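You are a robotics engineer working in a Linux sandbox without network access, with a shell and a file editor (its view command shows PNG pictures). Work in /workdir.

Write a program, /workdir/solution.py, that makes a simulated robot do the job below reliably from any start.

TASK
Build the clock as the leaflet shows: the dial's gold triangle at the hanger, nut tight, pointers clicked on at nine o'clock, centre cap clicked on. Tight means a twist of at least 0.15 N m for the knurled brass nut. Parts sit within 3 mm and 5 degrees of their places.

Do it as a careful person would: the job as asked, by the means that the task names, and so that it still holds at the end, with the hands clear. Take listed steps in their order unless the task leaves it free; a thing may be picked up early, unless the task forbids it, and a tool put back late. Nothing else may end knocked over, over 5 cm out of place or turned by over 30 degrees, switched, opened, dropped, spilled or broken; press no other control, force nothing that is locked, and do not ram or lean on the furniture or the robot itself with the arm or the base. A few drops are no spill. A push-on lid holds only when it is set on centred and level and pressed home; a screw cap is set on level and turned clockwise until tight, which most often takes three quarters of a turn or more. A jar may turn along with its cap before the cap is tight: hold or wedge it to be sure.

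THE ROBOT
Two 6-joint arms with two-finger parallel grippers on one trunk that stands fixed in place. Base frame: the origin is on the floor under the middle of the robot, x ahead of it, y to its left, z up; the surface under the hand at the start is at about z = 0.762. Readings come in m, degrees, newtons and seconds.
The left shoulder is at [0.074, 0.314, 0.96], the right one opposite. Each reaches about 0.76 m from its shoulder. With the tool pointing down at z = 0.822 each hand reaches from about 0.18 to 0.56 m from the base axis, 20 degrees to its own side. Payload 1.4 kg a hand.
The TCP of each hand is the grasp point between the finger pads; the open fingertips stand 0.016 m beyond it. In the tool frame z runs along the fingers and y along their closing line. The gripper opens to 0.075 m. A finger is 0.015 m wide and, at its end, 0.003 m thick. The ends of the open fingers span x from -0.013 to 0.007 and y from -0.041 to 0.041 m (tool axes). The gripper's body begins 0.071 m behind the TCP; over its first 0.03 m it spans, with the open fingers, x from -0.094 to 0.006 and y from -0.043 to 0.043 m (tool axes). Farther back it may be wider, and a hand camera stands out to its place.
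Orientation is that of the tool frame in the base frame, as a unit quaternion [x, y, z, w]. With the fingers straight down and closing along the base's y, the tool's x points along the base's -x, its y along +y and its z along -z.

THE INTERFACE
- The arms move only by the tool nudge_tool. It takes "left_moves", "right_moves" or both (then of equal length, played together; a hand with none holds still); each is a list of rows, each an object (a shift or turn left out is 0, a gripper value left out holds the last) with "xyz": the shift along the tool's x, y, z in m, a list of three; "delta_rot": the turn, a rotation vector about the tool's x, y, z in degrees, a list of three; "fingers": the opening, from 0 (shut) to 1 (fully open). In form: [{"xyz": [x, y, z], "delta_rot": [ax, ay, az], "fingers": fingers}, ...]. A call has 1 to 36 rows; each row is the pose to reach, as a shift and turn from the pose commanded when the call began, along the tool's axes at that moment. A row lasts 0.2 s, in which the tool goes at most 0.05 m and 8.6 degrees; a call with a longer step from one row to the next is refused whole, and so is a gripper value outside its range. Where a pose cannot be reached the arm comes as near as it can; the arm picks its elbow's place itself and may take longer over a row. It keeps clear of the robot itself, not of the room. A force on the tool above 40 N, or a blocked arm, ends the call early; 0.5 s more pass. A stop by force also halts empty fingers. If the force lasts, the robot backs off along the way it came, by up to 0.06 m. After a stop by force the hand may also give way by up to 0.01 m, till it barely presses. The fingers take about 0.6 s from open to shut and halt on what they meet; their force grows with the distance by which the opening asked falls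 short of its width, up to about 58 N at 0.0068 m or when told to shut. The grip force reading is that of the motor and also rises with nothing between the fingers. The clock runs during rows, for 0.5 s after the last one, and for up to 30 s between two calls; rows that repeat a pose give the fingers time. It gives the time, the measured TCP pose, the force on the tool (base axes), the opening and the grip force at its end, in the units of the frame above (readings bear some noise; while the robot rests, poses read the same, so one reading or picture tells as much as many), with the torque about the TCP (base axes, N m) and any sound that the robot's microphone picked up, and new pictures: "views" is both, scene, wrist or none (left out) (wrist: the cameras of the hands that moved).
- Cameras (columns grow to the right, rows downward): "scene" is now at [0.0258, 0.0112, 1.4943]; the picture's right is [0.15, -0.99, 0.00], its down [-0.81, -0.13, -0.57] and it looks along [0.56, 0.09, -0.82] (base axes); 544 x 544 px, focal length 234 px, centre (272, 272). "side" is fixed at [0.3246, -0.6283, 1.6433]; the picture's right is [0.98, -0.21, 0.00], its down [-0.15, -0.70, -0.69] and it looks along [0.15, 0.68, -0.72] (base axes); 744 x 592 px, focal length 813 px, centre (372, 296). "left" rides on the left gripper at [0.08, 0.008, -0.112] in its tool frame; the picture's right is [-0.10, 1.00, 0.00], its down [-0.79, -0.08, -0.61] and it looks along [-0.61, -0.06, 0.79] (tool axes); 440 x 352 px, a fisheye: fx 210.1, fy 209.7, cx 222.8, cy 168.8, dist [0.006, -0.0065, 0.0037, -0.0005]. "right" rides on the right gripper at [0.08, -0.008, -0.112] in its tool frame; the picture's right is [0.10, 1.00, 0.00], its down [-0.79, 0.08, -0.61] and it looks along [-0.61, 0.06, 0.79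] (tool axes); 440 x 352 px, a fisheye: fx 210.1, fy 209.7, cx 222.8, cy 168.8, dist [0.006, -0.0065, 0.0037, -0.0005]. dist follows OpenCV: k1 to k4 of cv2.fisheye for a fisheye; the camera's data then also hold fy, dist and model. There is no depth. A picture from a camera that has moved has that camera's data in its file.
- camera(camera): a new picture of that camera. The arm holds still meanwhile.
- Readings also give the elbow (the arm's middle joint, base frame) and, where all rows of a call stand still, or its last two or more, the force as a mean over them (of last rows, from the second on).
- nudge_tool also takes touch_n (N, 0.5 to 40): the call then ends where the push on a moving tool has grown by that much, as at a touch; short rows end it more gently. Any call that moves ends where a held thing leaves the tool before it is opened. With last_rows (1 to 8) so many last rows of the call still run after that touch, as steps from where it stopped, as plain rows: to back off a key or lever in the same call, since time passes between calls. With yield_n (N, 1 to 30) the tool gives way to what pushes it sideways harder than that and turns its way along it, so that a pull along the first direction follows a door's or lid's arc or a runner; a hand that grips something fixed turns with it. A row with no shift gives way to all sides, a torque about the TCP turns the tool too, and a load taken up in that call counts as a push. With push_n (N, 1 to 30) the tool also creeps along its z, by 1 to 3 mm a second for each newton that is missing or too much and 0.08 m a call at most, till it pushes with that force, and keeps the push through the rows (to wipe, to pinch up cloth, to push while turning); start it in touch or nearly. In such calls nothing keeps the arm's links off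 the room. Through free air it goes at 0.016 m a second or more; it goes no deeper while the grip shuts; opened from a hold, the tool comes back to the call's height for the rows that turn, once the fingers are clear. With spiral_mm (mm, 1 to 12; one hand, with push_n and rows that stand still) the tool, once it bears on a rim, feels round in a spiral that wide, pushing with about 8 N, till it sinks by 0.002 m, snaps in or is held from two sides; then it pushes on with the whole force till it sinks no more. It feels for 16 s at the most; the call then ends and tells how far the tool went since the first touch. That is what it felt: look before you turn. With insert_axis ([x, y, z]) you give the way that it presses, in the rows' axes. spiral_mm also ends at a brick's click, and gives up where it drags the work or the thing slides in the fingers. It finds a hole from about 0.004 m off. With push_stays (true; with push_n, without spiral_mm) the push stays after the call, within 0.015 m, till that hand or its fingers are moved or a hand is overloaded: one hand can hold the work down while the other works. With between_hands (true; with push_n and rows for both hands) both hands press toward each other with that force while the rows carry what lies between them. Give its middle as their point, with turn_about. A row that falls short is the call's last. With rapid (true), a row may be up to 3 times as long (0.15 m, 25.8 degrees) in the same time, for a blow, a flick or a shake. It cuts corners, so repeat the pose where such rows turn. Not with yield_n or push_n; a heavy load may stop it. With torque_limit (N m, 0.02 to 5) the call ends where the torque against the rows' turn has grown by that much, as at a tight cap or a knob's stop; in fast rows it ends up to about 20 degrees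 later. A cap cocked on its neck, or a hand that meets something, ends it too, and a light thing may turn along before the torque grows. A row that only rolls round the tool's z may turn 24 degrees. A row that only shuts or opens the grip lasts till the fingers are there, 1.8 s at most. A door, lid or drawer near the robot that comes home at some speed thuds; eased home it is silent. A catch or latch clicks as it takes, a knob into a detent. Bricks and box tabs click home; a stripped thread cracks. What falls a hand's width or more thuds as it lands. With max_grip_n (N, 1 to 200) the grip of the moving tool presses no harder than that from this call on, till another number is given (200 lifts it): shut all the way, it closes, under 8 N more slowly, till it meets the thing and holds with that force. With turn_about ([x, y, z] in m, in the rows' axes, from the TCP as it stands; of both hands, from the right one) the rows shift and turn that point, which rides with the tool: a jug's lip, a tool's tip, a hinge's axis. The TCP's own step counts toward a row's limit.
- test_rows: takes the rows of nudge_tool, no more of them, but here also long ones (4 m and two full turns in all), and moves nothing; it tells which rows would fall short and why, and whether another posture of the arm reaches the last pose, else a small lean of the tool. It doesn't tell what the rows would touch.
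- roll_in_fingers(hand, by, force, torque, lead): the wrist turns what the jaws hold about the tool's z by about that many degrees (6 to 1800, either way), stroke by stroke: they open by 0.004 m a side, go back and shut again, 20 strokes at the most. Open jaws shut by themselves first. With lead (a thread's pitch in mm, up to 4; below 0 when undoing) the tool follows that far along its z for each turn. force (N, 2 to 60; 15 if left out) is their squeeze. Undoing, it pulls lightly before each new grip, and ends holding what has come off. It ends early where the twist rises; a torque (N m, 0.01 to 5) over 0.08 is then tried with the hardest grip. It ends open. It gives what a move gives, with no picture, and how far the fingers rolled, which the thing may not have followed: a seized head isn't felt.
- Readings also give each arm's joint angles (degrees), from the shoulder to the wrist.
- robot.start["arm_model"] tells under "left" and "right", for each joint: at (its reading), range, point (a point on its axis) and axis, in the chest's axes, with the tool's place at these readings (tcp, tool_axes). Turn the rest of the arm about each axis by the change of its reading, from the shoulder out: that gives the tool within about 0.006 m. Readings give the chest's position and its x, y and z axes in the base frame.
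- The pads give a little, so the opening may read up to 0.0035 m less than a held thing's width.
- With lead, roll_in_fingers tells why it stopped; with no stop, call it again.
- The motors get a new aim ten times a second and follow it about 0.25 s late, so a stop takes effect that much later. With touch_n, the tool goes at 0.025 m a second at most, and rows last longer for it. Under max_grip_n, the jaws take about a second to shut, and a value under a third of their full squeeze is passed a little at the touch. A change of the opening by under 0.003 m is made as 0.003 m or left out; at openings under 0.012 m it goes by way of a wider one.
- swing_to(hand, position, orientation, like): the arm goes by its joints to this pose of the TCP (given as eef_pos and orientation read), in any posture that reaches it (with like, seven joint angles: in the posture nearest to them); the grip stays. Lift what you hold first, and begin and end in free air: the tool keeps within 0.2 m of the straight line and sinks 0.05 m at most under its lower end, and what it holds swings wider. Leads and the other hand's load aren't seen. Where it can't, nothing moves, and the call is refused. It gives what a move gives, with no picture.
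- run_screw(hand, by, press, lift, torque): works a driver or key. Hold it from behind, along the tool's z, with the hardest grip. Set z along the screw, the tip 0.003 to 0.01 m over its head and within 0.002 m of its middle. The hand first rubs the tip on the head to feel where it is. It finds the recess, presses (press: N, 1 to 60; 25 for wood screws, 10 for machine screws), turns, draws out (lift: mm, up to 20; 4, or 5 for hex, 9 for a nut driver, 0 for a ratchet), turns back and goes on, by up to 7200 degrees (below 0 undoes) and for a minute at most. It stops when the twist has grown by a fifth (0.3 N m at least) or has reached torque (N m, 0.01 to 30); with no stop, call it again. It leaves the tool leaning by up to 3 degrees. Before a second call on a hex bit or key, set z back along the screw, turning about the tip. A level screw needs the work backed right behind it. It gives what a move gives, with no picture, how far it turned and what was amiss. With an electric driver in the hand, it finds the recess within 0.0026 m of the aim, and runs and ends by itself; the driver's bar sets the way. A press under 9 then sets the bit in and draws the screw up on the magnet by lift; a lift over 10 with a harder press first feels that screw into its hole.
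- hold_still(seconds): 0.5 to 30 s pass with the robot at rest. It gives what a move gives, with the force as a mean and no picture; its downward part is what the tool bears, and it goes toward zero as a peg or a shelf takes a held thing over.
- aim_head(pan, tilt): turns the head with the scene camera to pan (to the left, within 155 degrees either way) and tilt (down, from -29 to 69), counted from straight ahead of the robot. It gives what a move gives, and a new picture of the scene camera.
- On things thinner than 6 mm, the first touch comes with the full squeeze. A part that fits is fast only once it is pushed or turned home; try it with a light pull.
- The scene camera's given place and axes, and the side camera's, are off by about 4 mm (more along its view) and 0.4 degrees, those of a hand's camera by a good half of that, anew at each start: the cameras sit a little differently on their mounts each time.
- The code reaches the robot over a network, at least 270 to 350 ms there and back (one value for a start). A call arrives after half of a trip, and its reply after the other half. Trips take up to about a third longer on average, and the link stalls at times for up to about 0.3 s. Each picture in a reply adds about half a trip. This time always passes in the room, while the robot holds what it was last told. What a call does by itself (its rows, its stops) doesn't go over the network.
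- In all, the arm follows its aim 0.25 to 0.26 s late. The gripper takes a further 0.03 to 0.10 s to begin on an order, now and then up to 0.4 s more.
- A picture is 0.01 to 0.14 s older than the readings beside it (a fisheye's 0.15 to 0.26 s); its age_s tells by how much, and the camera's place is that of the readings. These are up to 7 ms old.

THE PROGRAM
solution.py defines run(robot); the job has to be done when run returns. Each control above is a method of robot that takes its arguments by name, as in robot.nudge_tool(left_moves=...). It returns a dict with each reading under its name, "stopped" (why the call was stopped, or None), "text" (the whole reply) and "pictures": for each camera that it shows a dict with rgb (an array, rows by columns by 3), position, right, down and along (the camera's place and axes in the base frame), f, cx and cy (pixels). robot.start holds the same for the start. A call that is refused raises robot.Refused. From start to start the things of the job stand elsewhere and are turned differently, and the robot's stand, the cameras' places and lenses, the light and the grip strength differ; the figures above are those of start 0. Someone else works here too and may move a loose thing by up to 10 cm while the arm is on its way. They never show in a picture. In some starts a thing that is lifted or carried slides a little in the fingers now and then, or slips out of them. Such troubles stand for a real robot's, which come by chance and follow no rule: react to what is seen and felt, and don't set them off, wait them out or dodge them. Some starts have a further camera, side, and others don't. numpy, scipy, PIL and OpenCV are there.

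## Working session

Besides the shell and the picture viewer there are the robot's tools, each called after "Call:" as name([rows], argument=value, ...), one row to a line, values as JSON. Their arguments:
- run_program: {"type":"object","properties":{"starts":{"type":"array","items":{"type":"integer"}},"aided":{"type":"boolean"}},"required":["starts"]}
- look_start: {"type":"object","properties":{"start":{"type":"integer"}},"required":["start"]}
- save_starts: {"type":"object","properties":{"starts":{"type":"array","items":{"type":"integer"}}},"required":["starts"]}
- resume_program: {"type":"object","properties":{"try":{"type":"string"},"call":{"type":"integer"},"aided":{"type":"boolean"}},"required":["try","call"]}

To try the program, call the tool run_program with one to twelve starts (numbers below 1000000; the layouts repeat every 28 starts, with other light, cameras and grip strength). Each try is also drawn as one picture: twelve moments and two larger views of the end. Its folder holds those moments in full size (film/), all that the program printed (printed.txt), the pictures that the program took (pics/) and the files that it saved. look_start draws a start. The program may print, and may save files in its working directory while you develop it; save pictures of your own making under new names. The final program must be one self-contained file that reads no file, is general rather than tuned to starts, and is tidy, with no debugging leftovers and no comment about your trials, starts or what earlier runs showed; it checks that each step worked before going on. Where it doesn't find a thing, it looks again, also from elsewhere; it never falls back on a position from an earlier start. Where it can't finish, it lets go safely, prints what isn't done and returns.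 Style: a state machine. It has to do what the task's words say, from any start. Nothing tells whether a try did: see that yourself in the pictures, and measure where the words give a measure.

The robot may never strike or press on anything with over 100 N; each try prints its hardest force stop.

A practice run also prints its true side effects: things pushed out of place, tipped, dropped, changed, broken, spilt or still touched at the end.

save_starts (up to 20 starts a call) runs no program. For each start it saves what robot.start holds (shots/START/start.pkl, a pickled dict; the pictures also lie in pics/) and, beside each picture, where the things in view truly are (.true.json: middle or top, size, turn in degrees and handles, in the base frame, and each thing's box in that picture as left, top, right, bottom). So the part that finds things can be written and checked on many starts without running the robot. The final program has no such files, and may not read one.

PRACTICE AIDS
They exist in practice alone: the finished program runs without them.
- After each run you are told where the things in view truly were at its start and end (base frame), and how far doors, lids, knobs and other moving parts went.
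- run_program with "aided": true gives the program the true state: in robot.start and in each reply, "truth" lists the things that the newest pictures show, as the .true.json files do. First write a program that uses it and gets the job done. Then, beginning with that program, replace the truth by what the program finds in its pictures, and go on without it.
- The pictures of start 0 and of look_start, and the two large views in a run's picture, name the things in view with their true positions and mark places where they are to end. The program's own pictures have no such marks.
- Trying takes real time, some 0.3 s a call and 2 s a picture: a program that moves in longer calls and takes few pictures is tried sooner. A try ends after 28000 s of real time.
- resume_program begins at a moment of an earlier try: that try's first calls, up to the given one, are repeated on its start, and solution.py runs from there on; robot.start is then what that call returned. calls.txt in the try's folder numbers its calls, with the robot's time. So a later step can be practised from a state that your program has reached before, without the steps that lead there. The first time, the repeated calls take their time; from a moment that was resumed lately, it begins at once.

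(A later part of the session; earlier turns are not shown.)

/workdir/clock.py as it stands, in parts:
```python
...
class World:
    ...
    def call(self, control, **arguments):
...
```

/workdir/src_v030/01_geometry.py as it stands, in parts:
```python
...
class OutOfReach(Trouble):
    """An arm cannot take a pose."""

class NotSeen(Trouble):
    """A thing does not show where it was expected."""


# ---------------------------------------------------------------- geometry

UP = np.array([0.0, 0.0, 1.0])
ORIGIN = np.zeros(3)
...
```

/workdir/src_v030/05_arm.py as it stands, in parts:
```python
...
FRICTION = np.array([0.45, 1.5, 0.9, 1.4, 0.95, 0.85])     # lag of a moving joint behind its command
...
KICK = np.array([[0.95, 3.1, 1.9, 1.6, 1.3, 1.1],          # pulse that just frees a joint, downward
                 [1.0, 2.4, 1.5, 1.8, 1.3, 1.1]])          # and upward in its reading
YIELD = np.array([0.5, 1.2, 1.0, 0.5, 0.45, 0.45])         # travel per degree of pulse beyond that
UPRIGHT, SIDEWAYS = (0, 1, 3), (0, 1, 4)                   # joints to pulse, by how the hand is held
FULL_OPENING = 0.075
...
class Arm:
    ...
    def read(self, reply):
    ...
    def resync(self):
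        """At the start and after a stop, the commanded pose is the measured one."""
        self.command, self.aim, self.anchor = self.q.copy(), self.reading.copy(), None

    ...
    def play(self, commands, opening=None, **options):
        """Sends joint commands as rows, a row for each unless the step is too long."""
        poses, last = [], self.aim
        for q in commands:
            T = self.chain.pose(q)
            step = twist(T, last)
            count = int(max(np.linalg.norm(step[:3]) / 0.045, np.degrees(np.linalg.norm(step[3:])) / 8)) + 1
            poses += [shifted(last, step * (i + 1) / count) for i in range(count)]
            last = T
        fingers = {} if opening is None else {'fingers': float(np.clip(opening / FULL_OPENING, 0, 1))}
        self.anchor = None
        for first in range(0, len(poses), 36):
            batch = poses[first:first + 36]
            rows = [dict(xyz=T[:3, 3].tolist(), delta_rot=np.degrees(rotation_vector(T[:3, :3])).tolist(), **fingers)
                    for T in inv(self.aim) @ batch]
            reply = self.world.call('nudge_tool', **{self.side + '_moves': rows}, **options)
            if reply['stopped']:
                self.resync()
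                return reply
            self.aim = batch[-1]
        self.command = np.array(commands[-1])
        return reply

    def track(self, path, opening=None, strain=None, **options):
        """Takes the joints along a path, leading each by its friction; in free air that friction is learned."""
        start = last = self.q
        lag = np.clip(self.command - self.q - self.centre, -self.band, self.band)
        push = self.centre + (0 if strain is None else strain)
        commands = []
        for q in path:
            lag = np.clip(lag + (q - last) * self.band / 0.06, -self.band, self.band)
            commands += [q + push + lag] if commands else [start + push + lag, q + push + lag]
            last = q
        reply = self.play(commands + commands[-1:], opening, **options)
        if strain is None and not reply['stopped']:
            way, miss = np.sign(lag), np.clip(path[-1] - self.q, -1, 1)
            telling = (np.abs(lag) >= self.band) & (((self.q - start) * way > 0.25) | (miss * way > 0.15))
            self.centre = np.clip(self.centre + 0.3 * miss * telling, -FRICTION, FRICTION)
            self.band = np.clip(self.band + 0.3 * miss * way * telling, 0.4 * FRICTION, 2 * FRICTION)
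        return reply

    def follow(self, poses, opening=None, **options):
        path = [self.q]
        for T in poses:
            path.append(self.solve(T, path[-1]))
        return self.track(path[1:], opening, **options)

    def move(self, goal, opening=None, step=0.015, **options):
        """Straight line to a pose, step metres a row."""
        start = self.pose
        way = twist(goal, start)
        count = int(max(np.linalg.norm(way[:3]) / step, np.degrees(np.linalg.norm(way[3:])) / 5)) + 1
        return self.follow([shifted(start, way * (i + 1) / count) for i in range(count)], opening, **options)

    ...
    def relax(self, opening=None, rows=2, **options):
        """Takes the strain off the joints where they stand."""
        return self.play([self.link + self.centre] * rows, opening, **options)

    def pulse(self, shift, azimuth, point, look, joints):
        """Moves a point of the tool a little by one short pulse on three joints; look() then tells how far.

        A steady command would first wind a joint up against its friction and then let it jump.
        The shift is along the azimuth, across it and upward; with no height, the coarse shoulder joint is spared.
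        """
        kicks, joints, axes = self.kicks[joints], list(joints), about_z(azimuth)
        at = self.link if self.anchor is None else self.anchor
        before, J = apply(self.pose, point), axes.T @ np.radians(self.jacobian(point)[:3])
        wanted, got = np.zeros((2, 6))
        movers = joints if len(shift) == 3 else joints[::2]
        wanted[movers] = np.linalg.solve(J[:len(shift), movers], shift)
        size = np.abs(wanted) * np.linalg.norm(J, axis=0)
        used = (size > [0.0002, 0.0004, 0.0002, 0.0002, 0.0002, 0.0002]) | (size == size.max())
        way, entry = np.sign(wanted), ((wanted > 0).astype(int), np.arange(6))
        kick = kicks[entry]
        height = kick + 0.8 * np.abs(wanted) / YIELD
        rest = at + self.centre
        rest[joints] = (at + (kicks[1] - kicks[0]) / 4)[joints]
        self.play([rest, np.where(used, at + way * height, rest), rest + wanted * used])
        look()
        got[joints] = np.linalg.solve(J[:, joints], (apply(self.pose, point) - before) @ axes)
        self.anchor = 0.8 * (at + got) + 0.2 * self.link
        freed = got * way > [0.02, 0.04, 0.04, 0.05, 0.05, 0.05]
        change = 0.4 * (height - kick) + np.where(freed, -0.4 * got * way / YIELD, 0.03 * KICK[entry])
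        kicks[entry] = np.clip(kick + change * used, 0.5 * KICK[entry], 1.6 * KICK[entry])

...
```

```bash
cd /workdir && for s in 0 2 14 11 3; do echo "--- start $s"; awk '/== tighten/{f=1} /== fetch_hour/{f=0} f' runs/030_start$s/log.txt | grep -E "dial |stroke|sweep|STOP|HEARD" | sed -E 's/ +dial (-?[0-9.]+).*T d (-?[0-9.]+).* n (-?[0-9.]+|None) ([0-9.]+|None) \[ *[0-9.-]+ +[0-9.-]+ +([0-9.]+) *\].*/d\1(T\2)z\5/; s/ +stroke [0-9]+ torque (-?[0-9.]+) -> (-?[0-9.]+).*turn (-?[0-9]+).*/ tq\2 \3|/' | tr '\n' ' ' | cut -c1-1900; echo; done
```

```text
--- start 0
   sweep left [ 28.   32.7 -72.3] d-0.5(T-91.0)z838.    sweep left [ 28.   32.7 -72.3] d-0.5(T-91.0)z838. d-1.1(T-91.0)z838.  tq0.07 -104| d-1.6(T-92.0)z838.  tq0.07 -105| d-1.7(T-91.0)z838.  tq0.05 -105| d-1.7(T-91.0)z837.  tq0.04 -104| d-1.9(T-92.0)z837.  tq0.06 -104| d-2.0(T-92.0)z837.  tq0.04 -104| d-1.9(T-92.0)z837.  tq0.06 -105| d-1.7(T-92.0)z836.  tq0.03 -105| d-1.8(T-92.0)z836.  tq0.08 -105| d-1.4(T-91.0)z836.  tq0.08 -105| d-1.4(T-91.0)z836.  tq0.05 -104| d-1.6(T-91.0)z836.  tq0.05 -104| d-1.7(T-91.0)z835.  tq0.00 -105| d-2.2(T-92.0)z835.  tq0.03 -105| d-2.2(T-92.0)z835.  tq0.02 -105| d-2.3(T-92.0)z835.  tq0.09 -104| d-2.6(T-92.0)z834.  tq0.04 -104| d-2.9(T-93.0)z834.  tq0.05 -104| d-2.9(T-93.0)z834.  tq0.06 -104| d-2.9(T-93.0)z834.  tq0.06 -104| d-3.3(T-93.0)z834.  tq0.18 -104| d-3.7(T-93.0)z833.    STOP 555 stopped in row 20 (left hand): the held thing left the tool; the commanded pose is now the measured one  tq0.05 -78| d-2.9(T-93.0)z833.  tq0.24 -104| d-3.4(T-93.0)z833. 

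--- start 2
   sweep left [ 36.   18.5 -86.5] d0.1(T-90.0)z838.    sweep left [ 36.   18.5 -86.5] d0.1(T-90.0)z838. d-0.0(T-90.0)z838.  tq0.08 -105| d-0.7(T-91.0)z838.  tq0.07 -105| d-0.9(T-91.0)z837.  tq0.05 -105| d-1.1(T-91.0)z837.  tq0.05 -104| d-1.0(T-91.0)z837.  tq0.09 -105| d-1.0(T-91.0)z837.  tq0.06 -104| d-1.1(T-91.0)z837.  tq0.04 -105| d-1.0(T-91.0)z836.  tq0.07 -105| d-0.6(T-91.0)z836.  tq0.03 -104| d-0.8(T-91.0)z836.  tq0.08 -104| d-0.6(T-91.0)z836.  tq0.07 -105| d-1.1(T-92.0)z836.  tq0.06 -105| d-1.4(T-92.0)z835.  tq0.04 -104| d-1.2(T-91.0)z835.  tq0.06 -104| d-1.3(T-92.0)z835.  tq0.02 -104| d-1.1(T-91.0)z835.  tq0.05 -105| d-1.2(T-91.0)z834.  tq0.04 -105| d-1.0(T-91.0)z834.  tq0.03 -105| d-1.0(T-91.0)z834.  tq0.06 -104| d-0.9(T-91.0)z834.  tq0.07 -104| d-1.0(T-91.0)z834.  tq0.16 -105| d-1.9(T-92.0)z833.  tq0.13 -105| d-1.9(T-92.0)z833.  tq0.21 -103| d-1.5(T-92.0)z833.  tq0.16 -104| d-2.0(T-92.0)z833. 

--- start 14
   sweep left [ 28.   16.9 -83.1] d-0.0(T-91.0)z838.    sweep left [ 28.   16.9 -83.1] d-0.1(T-91.0)z838. d-0.9(T-91.0)z838.  tq0.06 -99| d-1.1(T-91.0)z838.  tq0.06 -100| d-1.6(T-91.0)z838.  tq0.05 -100| d-1.7(T-91.0)z837.  tq0.07 -100| d-1.6(T-91.0)z837.  tq0.02 -99| d-1.7(T-91.0)z837.  tq0.07 -100| d-1.8(T-91.0)z837.  tq0.03 -100| d-2.3(T-92.0)z837.  tq0.05 -99| d-2.4(T-92.0)z836.  tq0.02 -99| d-2.6(T-92.0)z836.  tq0.06 -100| d-3.0(T-93.0)z836.  tq0.05 -99| d-3.1(T-93.0)z836.  tq0.05 -99| d-3.1(T-93.0)z835.  tq-0.01 -100| d-3.3(T-93.0)z835.  tq0.07 -99| d-3.5(T-93.0)z835.  tq0.06 -99| d-3.7(T-93.0)z835.  tq0.06 -100| d-3.6(T-93.0)z835.  tq0.07 -99| d-4.6(T-94.0)z834.  tq0.01 -99| d-4.5(T-94.0)z834.  tq0.07 -100| d-4.6(T-94.0)z834.  tq0.00 -100| d-5.0(T-95.0)z834.  tq0.06 -99| d-5.0(T-95.0)z834.  tq0.22 -99| d-5.9(T-96.0)z833.  tq0.22 -99| d-5.3(T-95.0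)z833.    STOP 629 stopped in row 16 (left hand): the held thing left the tool; the commanded pose is now the measured one  tq0.05 -62| d-5.1(T-95.0)z833.  tq0.18 -99| d-5.6(T-95.0)z833.  tq0.09 -99| d-5.2(T-95.0)z833. 

--- start 11

--- start 3
```

```bash
cd /workdir && awk '/== turn_dial/{f=1} /== fetch_washer/{f=0} f' runs/030_start11/log.txt | cut -c1-170 | tail -40; for s in 0 1 2 3 8 11 14 22; do grep -E "^==" runs/030_start$s/log.txt | awk '{printf "%s:%s ", $2, $NF}'; echo; done
```

```text
== turn_dial_dial call 142 pics 62 t 197.2 real 315
   sight 144 l clock 0.81 n129 jump [-3.5  1.8 -1.1  0.2  0.7  0. ]
      dial 13.3 tri 0.0 0.16 dots 5 5 | T d -77.0 0 [529.  60. 825.] n -87.0 0 [ 572. -134.  761.] w -95.0 0 [469. 269. 758.] m -90.0 0 [565.  60. 831.]
   sight 146 l clock 0.69 n59 jump [-0.1  1.4  2.3  0.3 -1.4  0.3]
      dial 13.3 tri -68.5 0.07 dots 0 0 | T d -77.0 0 [529.  60. 825.] n -87.0 0 [ 572. -134.  761.] w -95.0 0 [469. 269. 758.] m -90.0 0 [565.  60. 831.]
   measure 148 dial 0.74 n121 d [ 0.8  0.5  0.2 -0.  -1.6 -0.5] at [0.5 3.  2.6] hd 0.1 sl 0.8
      T d clock dial [529.  60. 825.] yaw -77.0 tilt 0 [0.822, 0.828]
   + 149 left hand out of reach, approached as far as the arm can row 1 (row 1: the arm would meet the other arm; short by 0.022 m and 7.0 degrees)
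   measure 150 dial 0.71 n121 d [ 0.9  0.5  0.3  0.1 -1.8 -0.6] at [0.6 2.3 2.7] hd 0.0 sl 0.7
      T d clock dial [529.  60. 825.] yaw -77.0 tilt 0 [0.822, 0.828]
   + 151 left hand out of reach, approached as far as the arm can row 1 (row 1: the arm would meet the other arm; short by 0.012 m and 6.0 degrees)
   measure 152 dial 0.77 n121 d [ 0.8  0.6  0.1  0.1 -1.4 -0.5] at [0.7 2.4 2.6] hd 0.0 sl 0.8
      T d clock dial [529.  60. 825.] yaw -77.0 tilt 0 [0.822, 0.828]
   + 153 left hand out of reach, approached as far as the arm can row 1 (row 1: the arm would meet the other arm; short by 0.014 m and 8.0 degrees)
   measure 154 dial 0.74 n121 d [ 0.9  0.6  0.   0.2 -1.5 -0.4] at [0.4 2.3 2.7] hd -0.0 sl 0.7
      T d clock dial [529.  60. 825.] yaw -77.0 tilt 0 [0.822, 0.828]
   + 155 left hand out of reach, approached as far as the arm can row 1 (row 1: the arm would meet the other arm; short by 0.012 m and 7.0 degrees)
   measure 156 dial 0.74 n121 d [ 0.8  0.5  0.2  0.2 -1.4 -0.5] at [0.5 2.7 2.5] hd 0.1 sl 0.9
      T d clock dial [529.  60. 825.] yaw -77.0 tilt 0 [0.822, 0.828]
   + 157 left hand out of reach, approached as far as the arm can row 1 (row 1: the arm would meet the other arm; short by 0.014 m and 8.0 degrees)
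   measure 158 dial 0.75 n124 d [ 0.7  0.3  0.3  0.  -1.5 -0.4] at [0.6 2.8 2.9] hd -0.1 sl 0.4
      T d clock dial [529.  60. 825.] yaw -77.0 tilt 0 [0.822, 0.828]
   + 159 left hand out of reach, approached as far as the arm can row 1 (row 1: the arm would meet the other arm; short by 0.01 m and 8.0 degrees)
   + 160 left hand out of reach, approached as far as the arm can row 1 (row 1: the arm would meet the other arm; short by 0.028 m and 1.0 degrees)
   measure 161 dial 0.73 n124 d [ 0.9  0.4  0.7  0.1 -2.1 -0.5] at [0.7 2.6 2.9] hd 0.0 sl 0.4
      T d clock dial [529.  60. 825.] yaw -77.0 tilt 0 [0.822, 0.828]
== turn_dial_dial call 161 pics 71 t 220.3 real 346
   sight 164 l clock 0.52 n75 jump [-5.5  1.9  3.8 -5.5  3.5 -0.2]
      dial 13.4 tri -67.0 0.03 dots 2 1 | T d -78.0 0 [531.  59. 825.] n -87.0 0 [ 572. -134.  761.] w -95.0 0 [469. 269. 758.] m -90.0 0 [565.  60. 831.]
   STOP 165 stopped in row 6 (left hand): the force on the tool passed its limit at 76 N (the readings are from after the stop); the commanded pose is now the measured on
   + 165 stopped in row 6 (left hand) the force on the tool passed its limit at 76 N (the readings are from after the stop); the commanded pose is now the measured one
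turn_dial (dial): the clock does not show in the left camera
END call 167 pics 74 real 359 cpu 8
survey_spacer:0 calibrate_spacer:4 fetch_spacer:21 thread_spacer:60 release_spacer:178 fetch_dial_dial:186 watch_dial:227 thread_dial_dial:239 turn_dial_dial:359 turn_dial_dial:392 fetch_washer:394 thread_washer:433 release_washer:527 fetch_nut:535 thread_nut:584 start_nut_nut:734 tighten_nut:757 fetch_hour:1830 thread_hour:1849 press_hour:1908 release_hour:1930 fetch_minute:1941 
survey_spacer:0 calibrate_spacer:3 fetch_spacer:19 thread_spacer:74 release_spacer:185 fetch_dial_dial:194 
survey_spacer:0 calibrate_spacer:3 fetch_spacer:22 thread_spacer:64 release_spacer:184 fetch_dial_dial:191 watch_dial:231 thread_dial_dial:242 turn_dial_dial:357 turn_dial_dial:392 fetch_washer:393 thread_washer:463 release_washer:569 fetch_nut:589 thread_nut:673 start_nut_nut:787 tighten_nut:804 fetch_hour:1985 thread_hour:2034 press_hour:2132 release_hour:2157 fetch_minute:2168 thread_minute:2201 press_minute:2347 release_minute:2366 fetch_cap:2376 thread_cap:2413 press_cap:3275 
survey_spacer:0 calibrate_spacer:3 fetch_spacer:20 thread_spacer:58 release_spacer:173 fetch_dial_dial:180 watch_dial:222 thread_dial_dial:234 
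survey_spacer:0 calibrate_spacer:8 fetch_spacer:28 thread_spacer:68 release_spacer:142 fetch_dial_dial:149 watch_dial:186 thread_dial_dial:198 turn_dial_dial:349 turn_dial_dial:410 fetch_washer:411 thread_washer:441 
survey_spacer:0 calibrate_spacer:6 fetch_spacer:26 thread_spacer:62 release_spacer:166 fetch_dial_dial:174 watch_dial:214 thread_dial_dial:224 turn_dial_dial:315 turn_dial_dial:346 
survey_spacer:0 calibrate_spacer:4 fetch_spacer:23 thread_spacer:62 release_spacer:195 fetch_dial_dial:204 watch_dial:241 thread_dial_dial:253 turn_dial_dial:374 turn_dial_dial:400 fetch_washer:401 thread_washer:439 release_washer:535 fetch_nut:544 thread_nut:592 start_nut_nut:744 tighten_nut:761 fetch_hour:2018 thread_hour:2062 press_hour:2168 release_hour:2204 fetch_minute:2215 thread_minute:2257 press_minute:2435 release_minute:2471 fetch_cap:2480 thread_cap:2506 press_cap:2587 release_cap:2620 finish_clock:2632 
survey_spacer:0 calibrate_spacer:4 fetch_spacer:20 thread_spacer:69 release_spacer:165 fetch_dial_dial:172 watch_dial:208 thread_dial_dial:219 
```

```bash
cd /workdir && tail -22 runs/030_start1/log.txt | cut -c1-200; cat t15.py; cat off.py
```

```text
      pulse 72 want [-0.5 -0.  -4. ] got [-1.   0.1 -5.3] at [-0.3  0.1 37.2] kick [ 88 334 116  91 336 199] 0.94
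      pulse 74 want [ 0.3 -0.1 -4. ] got [ 1.2  0.  -1.1] at [ 0.8  0.1 36.1] kick [ 88 334 106  91 343 199] 0.94
      pulse 76 want [-0.7 -0.1 -4. ] got [-0.7  0.  -4. ] at [ 0.1  0.2 32.1] kick [ 88 334 106  91 340 199] 0.93
      pulse 78 want [-0.1 -0.2 -4. ] got [ 0.4  0.  -1.8] at [ 0.5  0.2 30.3] kick [ 88 334 102  91 345 199] 0.91
      pulse 80 want [-0.4 -0.2 -4. ] got [-0.2 -0.  -1.9] at [ 0.2  0.2 28.5] kick [ 88 334 113  91 349 199] 0.92
      pulse 82 want [-0.2 -0.1 -4. ] got [-1.1 -0.1 -6.7] at [-0.9  0.1 21.7] kick [ 88 334 117  91 338 199] 0.93
      pulse 84 want [ 0.7 -0.1] got [0.8 0.  0.2] at [-0.1  0.1 22. ] kick [ 88 334 114  91 338 199] 0.94
      pulse 86 want [ 0.1 -0.1 -4. ] got [ 0.1 -0.  -2.3] at [ 0.1  0.1 19.6] kick [ 88 334 115  91 341 199] 0.95
      pulse 88 want [-0.1 -0.1 -4. ] got [-0.3 -0.  -3.8] at [-0.2  0.1 15.8] kick [ 88 334 117  91 339 199] 0.92
      pulse 90 want [ 0.2 -0.1 -4. ] got [ 0.2  0.  -2.9] at [ 0.   0.1 12.9] kick [ 88 334 116  91 340 199] 0.93
      pulse 92 want [-0.  -0.1 -4. ] got [-1.1 -0.1 -6.9] at [-1.1  0.   6. ] kick [ 88 334 121  91 327 199] 0.93
      pulse 94 want [ 0.9 -0.  -2. ] got [ 1.3 -0.  -0.8] at [ 0.2 -0.   5.1] kick [ 88 334 114  91 329 199] 0.92
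      pulse 96 want [-0.2  0.  -1.1] got [-0.3 -0.  -1.5] at [-0.1 -0.   3.6] kick [ 88 334 114  91 327 199] 0.92
   lowered spacer 23 [-0.1  0.   3.6] hd -33.8 q [36.1 61.9 44.8 45.6 89.9 -0.7]
== release_spacer call 96 pics 46 t 119.1 real 185
   sight 100 l clock 0.92 n274 jump [-1.  -1.4  0.1  0.  -0.  -0.2]
   measure 100 spacer 0.00 n0 d [ 0.  0. -0. -0. -0.  0.] at [ 0.  0. -0.] hd -33.8 sl 0.0
      T ubber spacer [530. -40. 820.] yaw -124.0 tilt 0 [0.818, 0.822]
spacer: done
== fetch_dial_dial call 100 pics 47 t 124.7 real 194
fetch_dial (dial): the left arm cannot reach [ 0.5 -0.   0.9]
END call 100 pics 47 real 194 cpu 4
import pickle,time
from clock import *
np.set_printoptions(precision=0,suppress=True,linewidth=200)
lay=np.load('v/layout.npy')
class R: pass
for s in (0,1,2,3,8,9,12,16,24,27):
    r=R(); r.start=pickle.load(open(f'shots/{s}/start.pkl','rb')); j=Job(r); w=j.world; l=lay[s]; t=time.time()
    for n,(x,y,a) in {'clock':(.53,l[1],0),'dial board':(l[2],l[1]+l[3],l[4]),'pointer board':(l[5],l[1]+l[6],l[7])}.items(): w.settle(w.things[n],frame([x,y,0],about_z(a)))
    w.tie(w.hanger,w.clock,0); out=[]
    for n,p in PARTS.items():
        if n=='dial': continue
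        b=w.things[p.board]; out.append(np.array(j.plan(w.left if 'dial' in p.board else w.right,b.pose@p.home,p)))
    t1=time.time(); a,*rest=j.sweep(w.arms)
    print(s,'y %.2f'%l[1],*out,a.side,np.array(rest),'%.1fs %.1fs'%(t1-t,time.time()-t1))
"""offline access to run pictures"""
import sys,json,glob,re,pickle,cv2,numpy as np
sys.path.insert(0,'/workdir')
np.set_printoptions(precision=1,suppress=True,linewidth=200)
_c={}
def raw(run,c):
    D=glob.glob(f'/workdir/runs/{run}')[0]
    if D not in _c:
        cs=[int(l.split()[0]) for l in open(D+'/calls.txt') if l.split()[-1] in('camera','aim_head')]
        ps=sorted((p for p in glob.glob(D+'/pics/*.png') if '/000_' not in p),key=lambda p:int(p.split('/')[-1].split('_')[0]))
        _c[D]=dict(zip(cs[::-1],ps[::-1]))
    p=_c[D][c]; d=json.load(open(p.replace('.png','.json'))); d['rgb']=cv2.imread(p)[:,:,::-1].copy(); d['side']=p.split('_')[-1][:-4]; return d
def states(run):
    return sorted((int(re.search(r'/j(\d+)_',p)[1]),p.split('/')[-1][6:-4]) for p in glob.glob(f'/workdir/runs/{run}/j*.pkl'))
def sights(run):
    out=[];st=''
    for l in open(f'/workdir/runs/{run}/log.txt'):
        if l.startswith('=='): st=l.split()[1]
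        m=re.match(r'\s+(sight|measure) (\d+) (\w+) +(\w+)',l)
        if m: out.append((st,m[1],int(m[2]),m[3],m[4]))
    return out
def draw(shot,fit,name,C,s=2):
    im=cv2.resize(shot.rgb,None,fx=s,fy=s,interpolation=cv2.INTER_CUBIC).clip(0,255).astype(np.uint8)
    for u,g in zip(shot.project(C.apply(fit.pose,fit.points)),fit.found): cv2.circle(im,tuple(np.round((u+.5)*s-.5).astype(int)),1,(0,255,0) if g else (255,0,0),-1)
    cv2.imwrite(name,im[:,:,::-1])
```

```bash
cd /workdir && python3 - <<'E'
import re
p='src/01_geometry.py'; s=open(p).read()
s=s.replace('''class NotSeen(Trouble):
    """A thing does not show where it was expected."""
''','''class NotSeen(Trouble):
    """A thing does not show where it was expected."""


class Stopped(Trouble):
    """The robot cut a move short."""
''')
open(p,'w').write(s)

p='src/05_arm.py'; s=open(p).read()
s=s.replace('''YIELD = np.array([0.5, 1.2, 1.0, 0.5, 0.45, 0.45])         # travel per degree of pulse beyond that
''','''KICK_RANGE = np.array([1.6, 1.6, 1.6, 2.2, 2.2, 2.2])      # how many times stronger it may have to be
YIELD = np.array([0.5, 1.2, 1.0, 0.5, 0.45, 0.45])         # travel per degree of pulse beyond that
''')
s=s.replace('''            if reply['stopped']:
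                self.resync()
                return reply
            self.aim = batch[-1]
        self.command = np.array(commands[-1])
        return reply
''','''            if any('out of reach' in key for key in reply):
                self.world.call('swing_to', hand=self.side, position=reply[self.side + '_eef_pos'],
                                orientation=reply[self.side + '_orientation'], like=reply[self.side + '_joint angles'])
                self.resync()
                raise OutOfReach(f'the {self.side} arm fell short of its way')
            if reply['stopped']:
                self.resync()
                raise Stopped(reply['stopped'])
            self.aim = batch[-1]
        self.command = np.array(commands[-1])
''')
s=s.replace('''        reply = self.play(commands + commands[-1:], opening, **options)
        if strain is None and not reply['stopped']:
''','''        self.play(commands + commands[-1:], opening, **options)
        if strain is None:
''')
s=s.replace('''2 * FRICTION)
        return reply
''','''2 * FRICTION)
''')
s=s.replace('return self.track(','self.track(').replace('return self.follow(','self.follow(').replace('return self.play(','self.play(')
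s=s.replace("0.5 * KICK[entry], 1.6 * KICK[entry])","0.5 * KICK[entry], KICK_RANGE * KICK[entry])")
open(p,'w').write(s)
E
grep -h "out of reach" -A0 runs/030_start11/log.txt | head -2; tail -5 runs/030_start11/calls.txt; grep -n "lowered" runs/030_start*/log.txt | cut -c1-160
```

```text
   + 149 left hand out of reach, approached as far as the arm can row 1 (row 1: the arm would meet the other arm; short by 0.022 m and 7.0 degrees)
--
163 226.4 s nudge_tool
164 226.7 s camera
165 229.1 s nudge_tool
166 229.5 s camera
167 230.0 s camera
runs/030_start0/log.txt:48:   lowered spacer 23 [0.3 0.1 4.9] hd -30.6 q [16.6 43.3 77.9 37.4 90.   0.5]
runs/030_start0/log.txt:87:   lowered dial 18 [0.3 0.9 7.5] hd 5.4 q [-11.3  58.2 114.3 -65.2  17.7  79.1]
runs/030_start0/log.txt:151:   lowered washer 17 [ 0.2 -0.1 14. ] hd -37.0 q [16.4 42.6 77.5 37.7 89.5 -0.1]
runs/030_start0/log.txt:214:   lowered nut 27 [-0.9 -0.6 16.5] hd 16.8 q [45.5 62.9 45.2 23.4 90.9  1.7]
runs/030_start0/log.txt:400:   lowered hour pointer 14 [-0.2 -0.6 23.6] hd 91.7 q [45.3 62.9 43.8 25.  89.9  0.8]
runs/030_start1/log.txt:55:   lowered spacer 23 [-0.1  0.   3.6] hd -33.8 q [36.1 61.9 44.8 45.6 89.9 -0.7]
runs/030_start11/log.txt:47:   lowered spacer 20 [-0.5  0.1  3.5] hd -27.5 q [28.2 48.9 67.7 37.8 91.6  3.5]
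runs/030_start11/log.txt:81:   lowered dial 13 [0.7 0.  4.6] hd -165.9 q [  1.6  60.2 104.  -58.1  16.2  79.1]
runs/030_start14/log.txt:52:   lowered spacer 25 [-0.3  0.1  3.3] hd -39.2 q [27.3 52.5 62.  43.7 90.5 -2.1]
runs/030_start14/log.txt:92:   lowered dial 19 [0.8 0.6 6. ] hd -3.6 q [  1.4  63.7  97.4 -52.5  16.7  76.5]
runs/030_start14/log.txt:154:   lowered washer 17 [ 0.3 -0.2 14.7] hd -41.2 q [27.2 52.3 60.  45.7 90.6 -1.6]
runs/030_start14/log.txt:213:   lowered nut 23 [-0.8 -0.6 16.5] hd 27.0 q [38.  57.9 48.2 39.7 88.5  0.6]
runs/030_start14/log.txt:452:   lowered hour pointer 15 [-0.3 -0.4 23.7] hd 93.1 q [37.2 57.2 47.6 40.8 84.2 -6.4]
runs/030_start14/log.txt:533:   lowered minute pointer 37 [-0.1 -0.5 31.5] hd 3.5 q [37.7 53.4 54.2 35.5 87.8 -0.4]
runs/030_start14/log.txt:586:   lowered cap 14 [ 0.  -0.2 38.9] hd 27.9 q [37.7 52.7 54.2 35.5 88.1 -0.3]
runs/030_start2/log.txt:52:   lowered spacer 23 [ 0.  -0.   3.7] hd -29.4 q [33.5 56.3 53.9 44.  92.9 -0.2]
runs/030_start2/log.txt:90:   lowered dial 17 [0.5 0.1 2.6] hd 6.9 q [  8.4  65.5  85.9 -36.2  15.2  66.7]
runs/030_start2/log.txt:167:   lowered washer 15 [ 0.9 -0.8 14.2] hd -26.1 q [33.2 56.1 52.  45.9 92.5 -1.2]
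runs/030_start2/log.txt:237:   lowered nut 20 [-0.5 -0.4 16.6] hd 20.1 q [33.5 58.9 45.9 49.  89.6 -1.3]
runs/030_start2/log.txt:457:   lowered hour pointer 18 [-0.4 -0.4 23.3] hd 90.4 q [ 32.6  57.   48.   47.9  83.9 -12.2]
runs/030_start2/log.txt:526:   lowered minute pointer 30 [-0.2  0.  31.7] hd 1.8 q [33.7 53.7 53.2 43.5 90.9  0.4]
runs/030_start2/log.txt:719:   lowered cap 150 [-0.8 -0.2 38.9] hd 18.7 q [33.5 63.5 32.  60.2 89.4 -1.8]
runs/030_start22/log.txt:48:   lowered spacer 19 [ 0.4 -0.   4.2] hd -17.7 q [26.8 53.6 60.  45.6 90.7  1. ]
runs/030_start22/log.txt:229:   lowered dial 160 [ 3.6  0.3 11.6] hd 13.0 q [  1.4  63.3  94.4 -48.7  13.1  63.4]
runs/030_start3/log.txt:47:   lowered spacer 23 [-0.  -0.   4.4] hd -28.1 q [24.9 55.2 57.2 48.7 85.2 -1. ]
runs/030_start3/log.txt:228:   lowered dial 160 [ 1.6  2.  20.6] hd 9.4 q [ -0.5  60.4 101.8 -52.8  13.9  74. ]
runs/030_start8/log.txt:41:   lowered spacer 12 [-0.9  0.1  4.9] hd -22.7 q [21.6 48.7 69.  42.3 89.3 -2.7]
runs/030_start8/log.txt:85:   lowered dial 23 [0.7 0.7 4.9] hd 15.4 q [ -4.7  61.  105.8 -57.4  16.7  76.4]
runs/030_start8/log.txt:236:   lowered washer 105 [ 0.6 -1.7 35.8] hd -20.5 q [21.8 45.2 66.9 46.1 89.9 -1.3]
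```

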